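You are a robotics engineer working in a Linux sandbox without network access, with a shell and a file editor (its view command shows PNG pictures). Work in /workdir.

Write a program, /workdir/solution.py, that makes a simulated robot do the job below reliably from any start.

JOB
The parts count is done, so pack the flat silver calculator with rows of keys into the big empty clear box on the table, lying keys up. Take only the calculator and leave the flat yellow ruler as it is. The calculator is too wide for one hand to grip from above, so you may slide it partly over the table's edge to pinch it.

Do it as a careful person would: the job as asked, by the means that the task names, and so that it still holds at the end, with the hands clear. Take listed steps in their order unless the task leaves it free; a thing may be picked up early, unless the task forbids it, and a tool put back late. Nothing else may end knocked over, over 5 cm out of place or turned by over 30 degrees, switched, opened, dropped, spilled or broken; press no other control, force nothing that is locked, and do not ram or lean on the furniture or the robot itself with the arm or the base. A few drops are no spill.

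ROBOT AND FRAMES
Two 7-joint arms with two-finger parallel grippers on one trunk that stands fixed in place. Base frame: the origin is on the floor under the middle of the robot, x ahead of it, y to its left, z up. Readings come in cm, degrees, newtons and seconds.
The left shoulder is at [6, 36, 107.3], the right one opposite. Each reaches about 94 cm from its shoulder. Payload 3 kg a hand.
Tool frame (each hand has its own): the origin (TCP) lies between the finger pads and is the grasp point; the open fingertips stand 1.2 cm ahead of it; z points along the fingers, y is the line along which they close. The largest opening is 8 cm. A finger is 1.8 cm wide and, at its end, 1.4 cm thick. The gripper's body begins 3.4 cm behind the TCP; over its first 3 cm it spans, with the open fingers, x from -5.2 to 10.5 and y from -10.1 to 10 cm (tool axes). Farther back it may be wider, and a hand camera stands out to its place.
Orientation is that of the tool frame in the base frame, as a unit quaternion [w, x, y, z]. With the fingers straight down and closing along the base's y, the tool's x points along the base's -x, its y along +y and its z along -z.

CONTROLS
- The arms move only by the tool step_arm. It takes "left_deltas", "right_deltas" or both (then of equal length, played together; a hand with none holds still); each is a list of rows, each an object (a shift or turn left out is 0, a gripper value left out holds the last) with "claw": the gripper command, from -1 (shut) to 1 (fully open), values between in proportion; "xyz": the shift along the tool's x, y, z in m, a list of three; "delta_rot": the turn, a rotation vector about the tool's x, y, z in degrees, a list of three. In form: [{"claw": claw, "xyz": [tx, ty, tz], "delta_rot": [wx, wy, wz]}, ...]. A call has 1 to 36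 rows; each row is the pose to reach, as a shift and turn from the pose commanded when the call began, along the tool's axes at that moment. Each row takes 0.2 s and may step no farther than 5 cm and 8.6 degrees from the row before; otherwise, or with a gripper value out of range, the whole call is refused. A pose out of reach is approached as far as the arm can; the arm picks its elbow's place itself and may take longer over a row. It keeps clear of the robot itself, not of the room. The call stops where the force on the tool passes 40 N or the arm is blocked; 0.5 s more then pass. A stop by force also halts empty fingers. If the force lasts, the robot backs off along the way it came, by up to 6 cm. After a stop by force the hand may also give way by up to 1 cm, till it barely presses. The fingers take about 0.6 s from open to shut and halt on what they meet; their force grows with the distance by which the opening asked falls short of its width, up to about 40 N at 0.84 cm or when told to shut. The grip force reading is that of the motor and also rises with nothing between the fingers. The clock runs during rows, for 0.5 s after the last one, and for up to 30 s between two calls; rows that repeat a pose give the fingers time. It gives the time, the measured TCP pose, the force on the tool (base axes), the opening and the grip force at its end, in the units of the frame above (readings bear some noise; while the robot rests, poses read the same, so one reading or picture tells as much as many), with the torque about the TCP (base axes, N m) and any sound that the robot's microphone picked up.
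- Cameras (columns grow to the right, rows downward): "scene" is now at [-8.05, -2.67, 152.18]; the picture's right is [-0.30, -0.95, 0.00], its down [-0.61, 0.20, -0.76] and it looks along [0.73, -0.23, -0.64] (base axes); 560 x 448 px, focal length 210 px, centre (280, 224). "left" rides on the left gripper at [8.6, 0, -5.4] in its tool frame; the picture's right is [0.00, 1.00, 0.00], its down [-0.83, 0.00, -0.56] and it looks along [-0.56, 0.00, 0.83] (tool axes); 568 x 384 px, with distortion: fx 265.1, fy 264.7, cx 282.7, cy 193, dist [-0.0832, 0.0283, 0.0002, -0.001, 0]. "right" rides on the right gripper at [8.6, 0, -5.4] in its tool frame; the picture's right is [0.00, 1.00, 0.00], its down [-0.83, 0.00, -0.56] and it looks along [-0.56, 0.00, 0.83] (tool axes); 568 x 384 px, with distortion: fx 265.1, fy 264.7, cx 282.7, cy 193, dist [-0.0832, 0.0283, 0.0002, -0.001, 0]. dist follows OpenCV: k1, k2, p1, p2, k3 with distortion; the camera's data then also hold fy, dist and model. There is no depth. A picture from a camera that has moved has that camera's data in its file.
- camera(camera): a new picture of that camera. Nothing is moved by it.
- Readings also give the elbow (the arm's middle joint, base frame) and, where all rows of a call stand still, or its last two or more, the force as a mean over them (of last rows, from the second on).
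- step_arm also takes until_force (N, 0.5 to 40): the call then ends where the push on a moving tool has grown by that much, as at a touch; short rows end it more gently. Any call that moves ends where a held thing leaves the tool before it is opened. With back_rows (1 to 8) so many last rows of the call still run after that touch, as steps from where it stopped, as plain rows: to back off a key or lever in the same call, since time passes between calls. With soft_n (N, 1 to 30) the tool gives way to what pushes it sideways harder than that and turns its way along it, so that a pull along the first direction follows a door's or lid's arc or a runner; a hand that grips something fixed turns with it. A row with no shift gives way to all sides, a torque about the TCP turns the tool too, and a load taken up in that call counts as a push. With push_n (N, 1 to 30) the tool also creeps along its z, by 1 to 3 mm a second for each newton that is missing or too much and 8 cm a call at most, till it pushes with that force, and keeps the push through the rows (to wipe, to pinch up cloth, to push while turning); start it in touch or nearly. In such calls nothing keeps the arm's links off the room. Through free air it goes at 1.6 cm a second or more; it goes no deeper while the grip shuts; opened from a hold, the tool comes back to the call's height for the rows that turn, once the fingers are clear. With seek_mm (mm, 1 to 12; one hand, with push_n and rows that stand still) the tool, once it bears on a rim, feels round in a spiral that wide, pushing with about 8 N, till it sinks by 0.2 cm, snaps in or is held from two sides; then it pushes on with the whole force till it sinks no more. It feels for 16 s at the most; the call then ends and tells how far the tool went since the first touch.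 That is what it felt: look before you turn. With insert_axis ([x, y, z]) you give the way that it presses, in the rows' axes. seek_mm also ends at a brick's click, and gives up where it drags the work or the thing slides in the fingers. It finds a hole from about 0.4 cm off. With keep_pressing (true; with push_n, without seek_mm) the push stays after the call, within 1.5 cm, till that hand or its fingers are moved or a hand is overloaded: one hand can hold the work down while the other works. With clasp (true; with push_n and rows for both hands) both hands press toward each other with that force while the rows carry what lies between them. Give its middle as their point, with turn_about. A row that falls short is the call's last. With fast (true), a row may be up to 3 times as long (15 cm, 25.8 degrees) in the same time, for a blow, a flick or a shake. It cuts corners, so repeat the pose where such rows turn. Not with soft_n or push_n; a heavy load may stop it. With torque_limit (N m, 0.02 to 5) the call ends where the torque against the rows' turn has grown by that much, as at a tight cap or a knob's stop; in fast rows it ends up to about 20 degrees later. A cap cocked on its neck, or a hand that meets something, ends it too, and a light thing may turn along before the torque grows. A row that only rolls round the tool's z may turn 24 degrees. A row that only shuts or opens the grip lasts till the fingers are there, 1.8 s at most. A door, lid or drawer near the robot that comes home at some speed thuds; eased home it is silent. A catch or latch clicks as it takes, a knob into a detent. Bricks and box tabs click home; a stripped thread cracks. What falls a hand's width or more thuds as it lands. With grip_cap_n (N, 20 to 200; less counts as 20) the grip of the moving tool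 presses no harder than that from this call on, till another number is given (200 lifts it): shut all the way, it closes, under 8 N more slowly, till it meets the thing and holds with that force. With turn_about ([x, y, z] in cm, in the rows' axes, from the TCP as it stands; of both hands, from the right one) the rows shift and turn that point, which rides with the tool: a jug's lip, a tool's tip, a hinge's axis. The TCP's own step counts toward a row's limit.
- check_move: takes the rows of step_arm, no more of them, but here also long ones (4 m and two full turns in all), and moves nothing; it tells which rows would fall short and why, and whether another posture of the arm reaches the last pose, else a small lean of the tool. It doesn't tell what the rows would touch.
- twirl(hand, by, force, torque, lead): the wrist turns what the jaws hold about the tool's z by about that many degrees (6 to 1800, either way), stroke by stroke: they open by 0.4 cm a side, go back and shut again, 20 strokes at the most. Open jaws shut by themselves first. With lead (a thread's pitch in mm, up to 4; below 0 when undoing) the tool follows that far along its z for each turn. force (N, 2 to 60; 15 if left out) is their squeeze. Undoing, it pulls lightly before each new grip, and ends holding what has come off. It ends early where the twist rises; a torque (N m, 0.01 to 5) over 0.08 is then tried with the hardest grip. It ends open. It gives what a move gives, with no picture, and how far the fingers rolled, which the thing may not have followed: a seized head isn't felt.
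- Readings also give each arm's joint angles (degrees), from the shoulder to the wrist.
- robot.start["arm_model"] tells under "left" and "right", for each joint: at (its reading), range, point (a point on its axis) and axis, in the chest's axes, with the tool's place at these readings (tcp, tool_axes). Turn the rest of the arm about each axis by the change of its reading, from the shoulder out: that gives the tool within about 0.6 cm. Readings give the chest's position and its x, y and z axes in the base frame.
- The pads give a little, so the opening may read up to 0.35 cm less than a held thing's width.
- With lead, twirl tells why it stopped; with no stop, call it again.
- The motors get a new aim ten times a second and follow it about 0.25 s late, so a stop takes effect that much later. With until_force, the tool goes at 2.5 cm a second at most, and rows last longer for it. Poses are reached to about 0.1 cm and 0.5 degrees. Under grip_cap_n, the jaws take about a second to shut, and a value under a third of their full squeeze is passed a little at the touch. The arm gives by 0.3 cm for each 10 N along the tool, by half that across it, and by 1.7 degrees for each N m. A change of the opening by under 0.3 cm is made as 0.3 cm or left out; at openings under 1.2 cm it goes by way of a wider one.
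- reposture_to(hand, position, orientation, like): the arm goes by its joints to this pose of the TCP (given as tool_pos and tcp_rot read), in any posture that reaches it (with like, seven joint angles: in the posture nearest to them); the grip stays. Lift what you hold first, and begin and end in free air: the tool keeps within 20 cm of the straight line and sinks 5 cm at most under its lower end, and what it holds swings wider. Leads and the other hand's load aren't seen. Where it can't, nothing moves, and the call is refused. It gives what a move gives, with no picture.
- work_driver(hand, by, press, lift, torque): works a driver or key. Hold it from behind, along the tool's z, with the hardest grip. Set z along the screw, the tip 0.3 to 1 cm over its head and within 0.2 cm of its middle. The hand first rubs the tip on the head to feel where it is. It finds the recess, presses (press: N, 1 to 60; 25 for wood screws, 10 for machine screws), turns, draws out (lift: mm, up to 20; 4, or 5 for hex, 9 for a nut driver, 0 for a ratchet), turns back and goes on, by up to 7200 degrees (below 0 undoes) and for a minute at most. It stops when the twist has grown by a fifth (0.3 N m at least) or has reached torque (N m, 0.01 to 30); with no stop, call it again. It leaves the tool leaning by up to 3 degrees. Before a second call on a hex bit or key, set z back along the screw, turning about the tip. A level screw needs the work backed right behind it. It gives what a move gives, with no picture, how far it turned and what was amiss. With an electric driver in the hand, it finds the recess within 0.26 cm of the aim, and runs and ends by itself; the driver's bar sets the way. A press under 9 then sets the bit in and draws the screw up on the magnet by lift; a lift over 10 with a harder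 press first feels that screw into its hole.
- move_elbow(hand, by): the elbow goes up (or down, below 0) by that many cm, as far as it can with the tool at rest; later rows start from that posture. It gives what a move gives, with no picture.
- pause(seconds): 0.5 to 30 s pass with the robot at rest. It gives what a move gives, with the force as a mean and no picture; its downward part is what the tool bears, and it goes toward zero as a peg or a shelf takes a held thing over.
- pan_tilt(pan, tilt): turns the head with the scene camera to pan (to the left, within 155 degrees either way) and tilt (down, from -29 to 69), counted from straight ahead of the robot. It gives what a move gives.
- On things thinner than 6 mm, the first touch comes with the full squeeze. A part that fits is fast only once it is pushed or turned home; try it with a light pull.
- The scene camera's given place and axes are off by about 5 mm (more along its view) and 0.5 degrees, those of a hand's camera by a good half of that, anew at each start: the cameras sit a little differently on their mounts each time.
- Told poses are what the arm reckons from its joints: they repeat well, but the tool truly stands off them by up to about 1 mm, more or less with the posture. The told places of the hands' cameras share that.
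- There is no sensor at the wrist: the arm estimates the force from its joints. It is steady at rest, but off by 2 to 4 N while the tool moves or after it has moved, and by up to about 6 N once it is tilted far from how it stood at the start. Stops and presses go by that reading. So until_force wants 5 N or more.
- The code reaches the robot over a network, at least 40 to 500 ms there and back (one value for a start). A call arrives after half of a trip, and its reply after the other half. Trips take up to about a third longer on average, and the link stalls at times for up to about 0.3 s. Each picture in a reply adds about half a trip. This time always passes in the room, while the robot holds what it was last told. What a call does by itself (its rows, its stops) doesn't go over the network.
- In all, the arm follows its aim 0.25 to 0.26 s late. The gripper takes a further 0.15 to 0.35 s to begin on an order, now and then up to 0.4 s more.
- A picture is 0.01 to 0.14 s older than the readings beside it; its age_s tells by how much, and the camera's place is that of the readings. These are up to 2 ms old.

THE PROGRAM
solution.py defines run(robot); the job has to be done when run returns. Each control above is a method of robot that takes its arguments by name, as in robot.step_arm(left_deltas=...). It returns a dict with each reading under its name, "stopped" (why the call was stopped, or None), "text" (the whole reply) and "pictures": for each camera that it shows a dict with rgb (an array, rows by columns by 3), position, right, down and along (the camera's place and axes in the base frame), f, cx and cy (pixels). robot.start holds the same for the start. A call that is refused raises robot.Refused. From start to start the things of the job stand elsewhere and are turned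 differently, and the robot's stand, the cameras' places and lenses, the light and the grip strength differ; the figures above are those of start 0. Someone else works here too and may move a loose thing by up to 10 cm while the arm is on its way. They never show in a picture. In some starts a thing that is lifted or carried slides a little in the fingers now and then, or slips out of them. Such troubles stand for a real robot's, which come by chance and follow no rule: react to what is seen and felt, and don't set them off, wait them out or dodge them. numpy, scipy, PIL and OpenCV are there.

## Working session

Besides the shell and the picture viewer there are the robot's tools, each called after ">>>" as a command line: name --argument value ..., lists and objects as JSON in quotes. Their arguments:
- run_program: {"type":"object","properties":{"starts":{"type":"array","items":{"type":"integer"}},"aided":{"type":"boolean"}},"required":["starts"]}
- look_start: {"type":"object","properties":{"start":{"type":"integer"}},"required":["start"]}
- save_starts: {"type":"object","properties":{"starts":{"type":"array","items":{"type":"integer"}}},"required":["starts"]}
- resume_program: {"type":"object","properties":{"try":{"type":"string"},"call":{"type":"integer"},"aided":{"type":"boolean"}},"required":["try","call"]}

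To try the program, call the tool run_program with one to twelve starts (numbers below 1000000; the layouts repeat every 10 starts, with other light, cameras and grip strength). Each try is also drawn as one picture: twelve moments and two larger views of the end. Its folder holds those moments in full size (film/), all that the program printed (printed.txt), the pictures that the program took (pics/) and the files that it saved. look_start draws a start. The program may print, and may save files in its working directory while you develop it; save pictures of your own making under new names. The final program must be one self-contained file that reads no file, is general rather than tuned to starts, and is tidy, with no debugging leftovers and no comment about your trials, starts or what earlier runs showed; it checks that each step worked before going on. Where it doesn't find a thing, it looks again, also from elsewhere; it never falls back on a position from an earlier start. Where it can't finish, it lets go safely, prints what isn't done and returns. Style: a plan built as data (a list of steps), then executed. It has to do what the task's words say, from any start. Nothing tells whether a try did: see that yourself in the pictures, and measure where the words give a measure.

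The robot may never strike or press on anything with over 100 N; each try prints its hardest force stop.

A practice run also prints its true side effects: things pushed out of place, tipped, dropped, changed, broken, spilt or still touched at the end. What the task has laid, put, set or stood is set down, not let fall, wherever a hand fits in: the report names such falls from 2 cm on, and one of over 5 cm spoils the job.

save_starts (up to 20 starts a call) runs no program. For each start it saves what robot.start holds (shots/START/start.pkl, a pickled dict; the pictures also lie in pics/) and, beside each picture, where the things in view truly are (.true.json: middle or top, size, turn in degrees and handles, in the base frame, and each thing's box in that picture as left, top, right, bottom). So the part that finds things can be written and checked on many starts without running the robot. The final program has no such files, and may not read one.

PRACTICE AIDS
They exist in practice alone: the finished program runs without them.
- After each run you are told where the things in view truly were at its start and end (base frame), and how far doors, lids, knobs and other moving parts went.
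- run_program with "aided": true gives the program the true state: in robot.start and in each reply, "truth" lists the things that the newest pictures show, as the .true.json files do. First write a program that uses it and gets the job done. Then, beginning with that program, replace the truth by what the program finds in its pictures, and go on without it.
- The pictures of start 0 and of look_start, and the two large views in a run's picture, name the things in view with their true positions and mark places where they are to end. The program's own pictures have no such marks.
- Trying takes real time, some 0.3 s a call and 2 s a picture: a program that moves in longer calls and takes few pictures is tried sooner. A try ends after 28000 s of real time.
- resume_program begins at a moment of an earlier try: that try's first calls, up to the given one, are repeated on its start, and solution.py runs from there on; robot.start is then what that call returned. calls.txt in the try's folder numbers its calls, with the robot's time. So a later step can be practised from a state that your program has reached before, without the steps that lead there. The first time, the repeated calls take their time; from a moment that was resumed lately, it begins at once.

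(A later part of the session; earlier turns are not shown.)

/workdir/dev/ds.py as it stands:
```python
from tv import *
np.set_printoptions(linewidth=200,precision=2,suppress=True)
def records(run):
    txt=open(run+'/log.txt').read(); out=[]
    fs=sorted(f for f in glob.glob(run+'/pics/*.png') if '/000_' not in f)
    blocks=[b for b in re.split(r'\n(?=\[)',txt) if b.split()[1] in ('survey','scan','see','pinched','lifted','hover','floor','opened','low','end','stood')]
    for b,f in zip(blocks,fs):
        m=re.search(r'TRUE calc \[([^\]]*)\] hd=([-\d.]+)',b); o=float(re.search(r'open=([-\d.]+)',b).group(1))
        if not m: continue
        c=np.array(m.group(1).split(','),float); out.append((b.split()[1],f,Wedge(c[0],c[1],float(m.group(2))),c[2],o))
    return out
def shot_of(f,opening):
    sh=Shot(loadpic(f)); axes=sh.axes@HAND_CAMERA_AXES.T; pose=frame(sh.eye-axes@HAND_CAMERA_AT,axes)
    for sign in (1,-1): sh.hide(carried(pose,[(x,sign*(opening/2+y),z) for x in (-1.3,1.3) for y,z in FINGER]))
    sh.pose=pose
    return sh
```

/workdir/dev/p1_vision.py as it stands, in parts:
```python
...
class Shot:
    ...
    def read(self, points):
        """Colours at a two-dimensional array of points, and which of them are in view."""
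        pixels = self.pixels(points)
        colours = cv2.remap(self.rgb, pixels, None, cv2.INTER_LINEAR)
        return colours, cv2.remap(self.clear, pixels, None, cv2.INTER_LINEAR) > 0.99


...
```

```bash
cd /workdir/dev; grep -A2 -E '^\[[0-9.]+\] (survey|see|TROUBLE|scan|pinched)' ../runs/025_start88/log.txt | grep -v '^--' | grep -v ' q=' | cut -c1-170 | tail -42; tail -32 ../runs/025_start88/calls.txt | head -0;  python3 - <<'E'
from ds import *
print(sorted(f[-13:] for f in glob.glob('../runs/025_start88/pics/*.png'))[-14:])
E
```

```text
[90.2] TROUBLE stand forced at hover
      TRUE calc [88.7, -6.7, 91.2] hd=-26.0 tilt=28 in tool=[0.23 0.19 5.82] box [83.1, -4.6] 154.0
[109.8] survey Wedge(58.69, 11.30, 337.40) Place(83.50, -4.45, 153.72) Place(46.37, 3.87, -45.16) 0.77 0.97 1.0 (42, 86, 128) (array([111, 116]), array([116, 116]))
      TRUE calc [58.2, 11.1, 76.0] hd=-22.0 tilt=0 in tool=[-26.69  -8.33  33.02] box [83.1, -4.6] 154.0
[114.6] scan Wedge(58.48, 11.39, 337.41) Place(46.36, 3.81, -45.19) 0.91 (array([111, 102]), array([116, 116]))
      TRUE calc [58.2, 11.1, 76.0] hd=-22.0 tilt=0 in tool=[-17.94  -7.11  35.22] box [83.1, -4.6] 154.0
[125.9] see Wedge(57.93, 10.98, 337.58) Wedge(58.48, 11.39, 337.41) 0.9
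      TRUE calc [58.2, 11.1, 76.0] hd=-22.0 tilt=0 in tool=[ 5.79 -0.53 11.14] box [83.1, -4.6] 154.0
[130.1] see Wedge(57.90, 11.21, 333.98) Wedge(57.93, 10.98, 337.58) 0.87
      TRUE calc [58.3, 11.2, 76.0] hd=-22.0 tilt=0 in tool=[5.33 0.27 2.14] box [83.1, -4.6] 154.0
[135.4] see Wedge(57.39, 11.14, 336.15) Wedge(57.31, 11.22, 336.80) 0.91
      TRUE calc [57.6, 11.2, 76.0] hd=-23.0 tilt=0 in tool=[-0.23  0.04 23.17] box [83.1, -4.6] 154.0
[142.3] see Wedge(57.45, 11.63, 335.73) Wedge(57.39, 11.14, 336.15) 0.84
      TRUE calc [57.6, 11.2, 76.0] hd=-23.0 tilt=0 in tool=[  0.11 -12.03  11.91] box [83.1, -4.6] 154.0
[150.7] pinched
      TRUE calc [57.6, 11.2, 76.1] hd=-23.0 tilt=1 in tool=[0.1  0.18 5.21] box [83.1, -4.6] 154.0
[169.3] TROUBLE stand forced at floor
      TRUE calc [88.8, -7.0, 81.0] hd=-27.0 tilt=43 in tool=[0.14 0.23 6.07] box [83.4, -4.7] 153.0
[187.4] survey Wedge(32.54, -12.86, 89.87) Place(73.46, 2.97, 155.20) Place(46.36, 3.81, -45.19) 0.48 0.46 1.0 (42, 86, 128) (array([111, 102]), array([116, 116]))
      TRUE calc [45.6, 57.8, 1.0] hd=-24.0 tilt=0 in tool=[-81.89 -54.81  85.41] box [73.0, 2.6] 155.0
[192.6] scan Wedge(32.54, -12.86, 89.87) Place(27.22, -15.31, -45.10) 0.46 (array([39, 92]), array([ 72, 103]))
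      TRUE calc [45.6, 57.8, 1.0] hd=-24.0 tilt=0 in tool=[-81.88 -53.59  76.68] box [73.0, 2.6] 155.0
[203.4] see None Wedge(32.54, -12.86, 269.87) 0.16
      TRUE calc [45.6, 57.8, 1.0] hd=-24.0 tilt=0 in tool=[74.77 13.   85.63] box [73.0, 2.6] 155.0
[203.4] TROUBLE put two fingertips on the calculator the calculator is not where it was expected
      TRUE calc [45.6, 57.8, 1.0] hd=-24.0 tilt=0 in tool=[74.77 13.   85.63] box [73.0, 2.6] 155.0
[210.5] survey Wedge(30.86, -12.35, 79.51) Place(73.43, 2.85, 155.22) Place(27.22, -15.31, -45.10) 0.49 0.65 1.0 (42, 86, 128) (array([39, 92]), array([ 72, 103]))
      TRUE calc [45.6, 57.8, 1.0] hd=-24.0 tilt=0 in tool=[-82.23 -54.76  85.08] box [73.0, 2.6] 155.0
[217.0] scan Wedge(30.86, -12.35, 79.51) Place(27.22, -15.31, -45.10) 0.1 (array([55, 74]), array([116, 116]))
      TRUE calc [45.6, 57.8, 1.0] hd=-24.0 tilt=0 in tool=[-68.97 -73.15  90.55] box [73.0, 2.6] 155.0
[228.2] see None Wedge(30.86, -12.35, 259.51) 0.18
      TRUE calc [45.6, 57.8, 1.0] hd=-24.0 tilt=0 in tool=[75.62  2.15 85.55] box [73.0, 2.6] 155.0
[228.2] TROUBLE put two fingertips on the calculator the calculator is not where it was expected
      TRUE calc [45.6, 57.8, 1.0] hd=-24.0 tilt=0 in tool=[75.62  2.15 85.55] box [73.0, 2.6] 155.0
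[235.8] survey Wedge(30.52, -12.11, 77.14) Place(73.43, 2.87, 155.20) Place(27.22, -15.31, -45.10) 0.49 0.65 1.0 (42, 86, 128) (array([55, 74]), array([116, 116]))
      TRUE calc [45.6, 57.8, 1.0] hd=-24.0 tilt=0 in tool=[-82.11 -54.82  85.1 ] box [73.0, 2.6] 155.0
[242.1] scan Wedge(30.52, -12.11, 77.14) Place(27.22, -15.31, -45.10) 0.18 (array([26, 74]), array([116, 116]))
      TRUE calc [45.6, 57.8, 1.0] hd=-24.0 tilt=0 in tool=[-68.34 -73.4   90.73] box [73.0, 2.6] 155.0
[252.8] see None Wedge(30.52, -12.11, 257.14) 0.19
      TRUE calc [45.6, 57.8, 1.0] hd=-24.0 tilt=0 in tool=[75.48 -0.6  85.62] box [73.0, 2.6] 155.0
[252.8] TROUBLE put two fingertips on the calculator the calculator is not where it was expected
      TRUE calc [45.6, 57.8, 1.0] hd=-24.0 tilt=0 in tool=[75.48 -0.6  85.62] box [73.0, 2.6] 155.0
['072_right.png', '077_right.png', '082_right.png', '088_right.png', '090_right.png', '093_right.png', '096_right.png', '100_right.png', '109_right.png', '111_right.png', '121_right.png', '123_right.png', '132_right.png', '135_right.png']
```

```bash
cd /workdir/dev; cat > /tmp/a.py <<'E'
import re,glob,numpy as np
S=[];E=[];F=[]
for run in sorted(glob.glob('/workdir/runs/0[12]*_*')):
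    if int(run.split('/')[-1][:3])<14: continue
    try: t=open(run+'/log.txt').read()
    except: continue
    for l in t.split('\n'):
        m=re.search(r'survey .*(?:\)|None) ([\d.]+) ([\d.]+) [\d.]+ \(\d+, \d+, \d+\)',l)
        if m: S.append((float(m.group(1)),float(m.group(2)),run[-11:]))
        m=re.search(r' end (?:Wedge\([^)]*\)|None) ([\d.]+) ([\d.]+)',l)
        if m: E.append((float(m.group(1)),float(m.group(2)),run[-11:]))
        m=re.search(r' see .* (-?[\d.]+)$',l)
        if m: F.append((float(m.group(1)),'None' in l,run[-11:]))
print(len(S),sorted(S)[:12]); print(sorted(S,key=lambda s:s[1])[:8]); print(len(E),sorted(E)[:8],sorted(E,key=lambda s:s[1])[:5]); print(len(F),[f for f in sorted(F) if .25<f[0]<.7])
E
python3 /tmp/a.py
```

```text
96 [(0.48, 0.46, '025_start88'), (0.49, 0.65, '025_start88'), (0.49, 0.65, '025_start88'), (0.62, 0.89, '025_start83'), (0.62, 0.89, '025_start83'), (0.62, 0.89, '025_start83'), (0.62, 0.89, '025_start83'), (0.62, 0.89, '025_start83'), (0.63, 0.89, '025_start83'), (0.63, 0.89, '025_start83'), (0.63, 0.89, '025_start83'), (0.63, 0.89, '025_start83')]
[(0.48, 0.46, '025_start88'), (0.74, 0.64, '017_start55'), (0.49, 0.65, '025_start88'), (0.49, 0.65, '025_start88'), (0.75, 0.72, '017_start50'), (0.83, 0.86, '023_start66'), (0.84, 0.87, '022_start60'), (0.83, 0.87, '022_start66')]
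32 [(0.5, 0.84, '024_start70'), (0.55, 0.82, '024_start75'), (0.56, 0.8, '017_start55'), (0.56, 0.88, '022_start67'), (0.57, 0.81, '016_start42'), (0.57, 0.81, '024_start72'), (0.58, 0.8, '024_start62'), (0.58, 0.86, '024_start77')] [(0.59, 0.78, '022_start60'), (0.71, 0.79, '022_start62'), (0.56, 0.8, '017_start55'), (0.58, 0.8, '024_start62'), (0.57, 0.81, '016_start42')]
202 [(0.49, True, '016_start40'), (0.49, True, '016_start40'), (0.5, True, '016_start40'), (0.51, True, '016_start40'), (0.51, True, '016_start40'), (0.68, False, '017_start55')]
```

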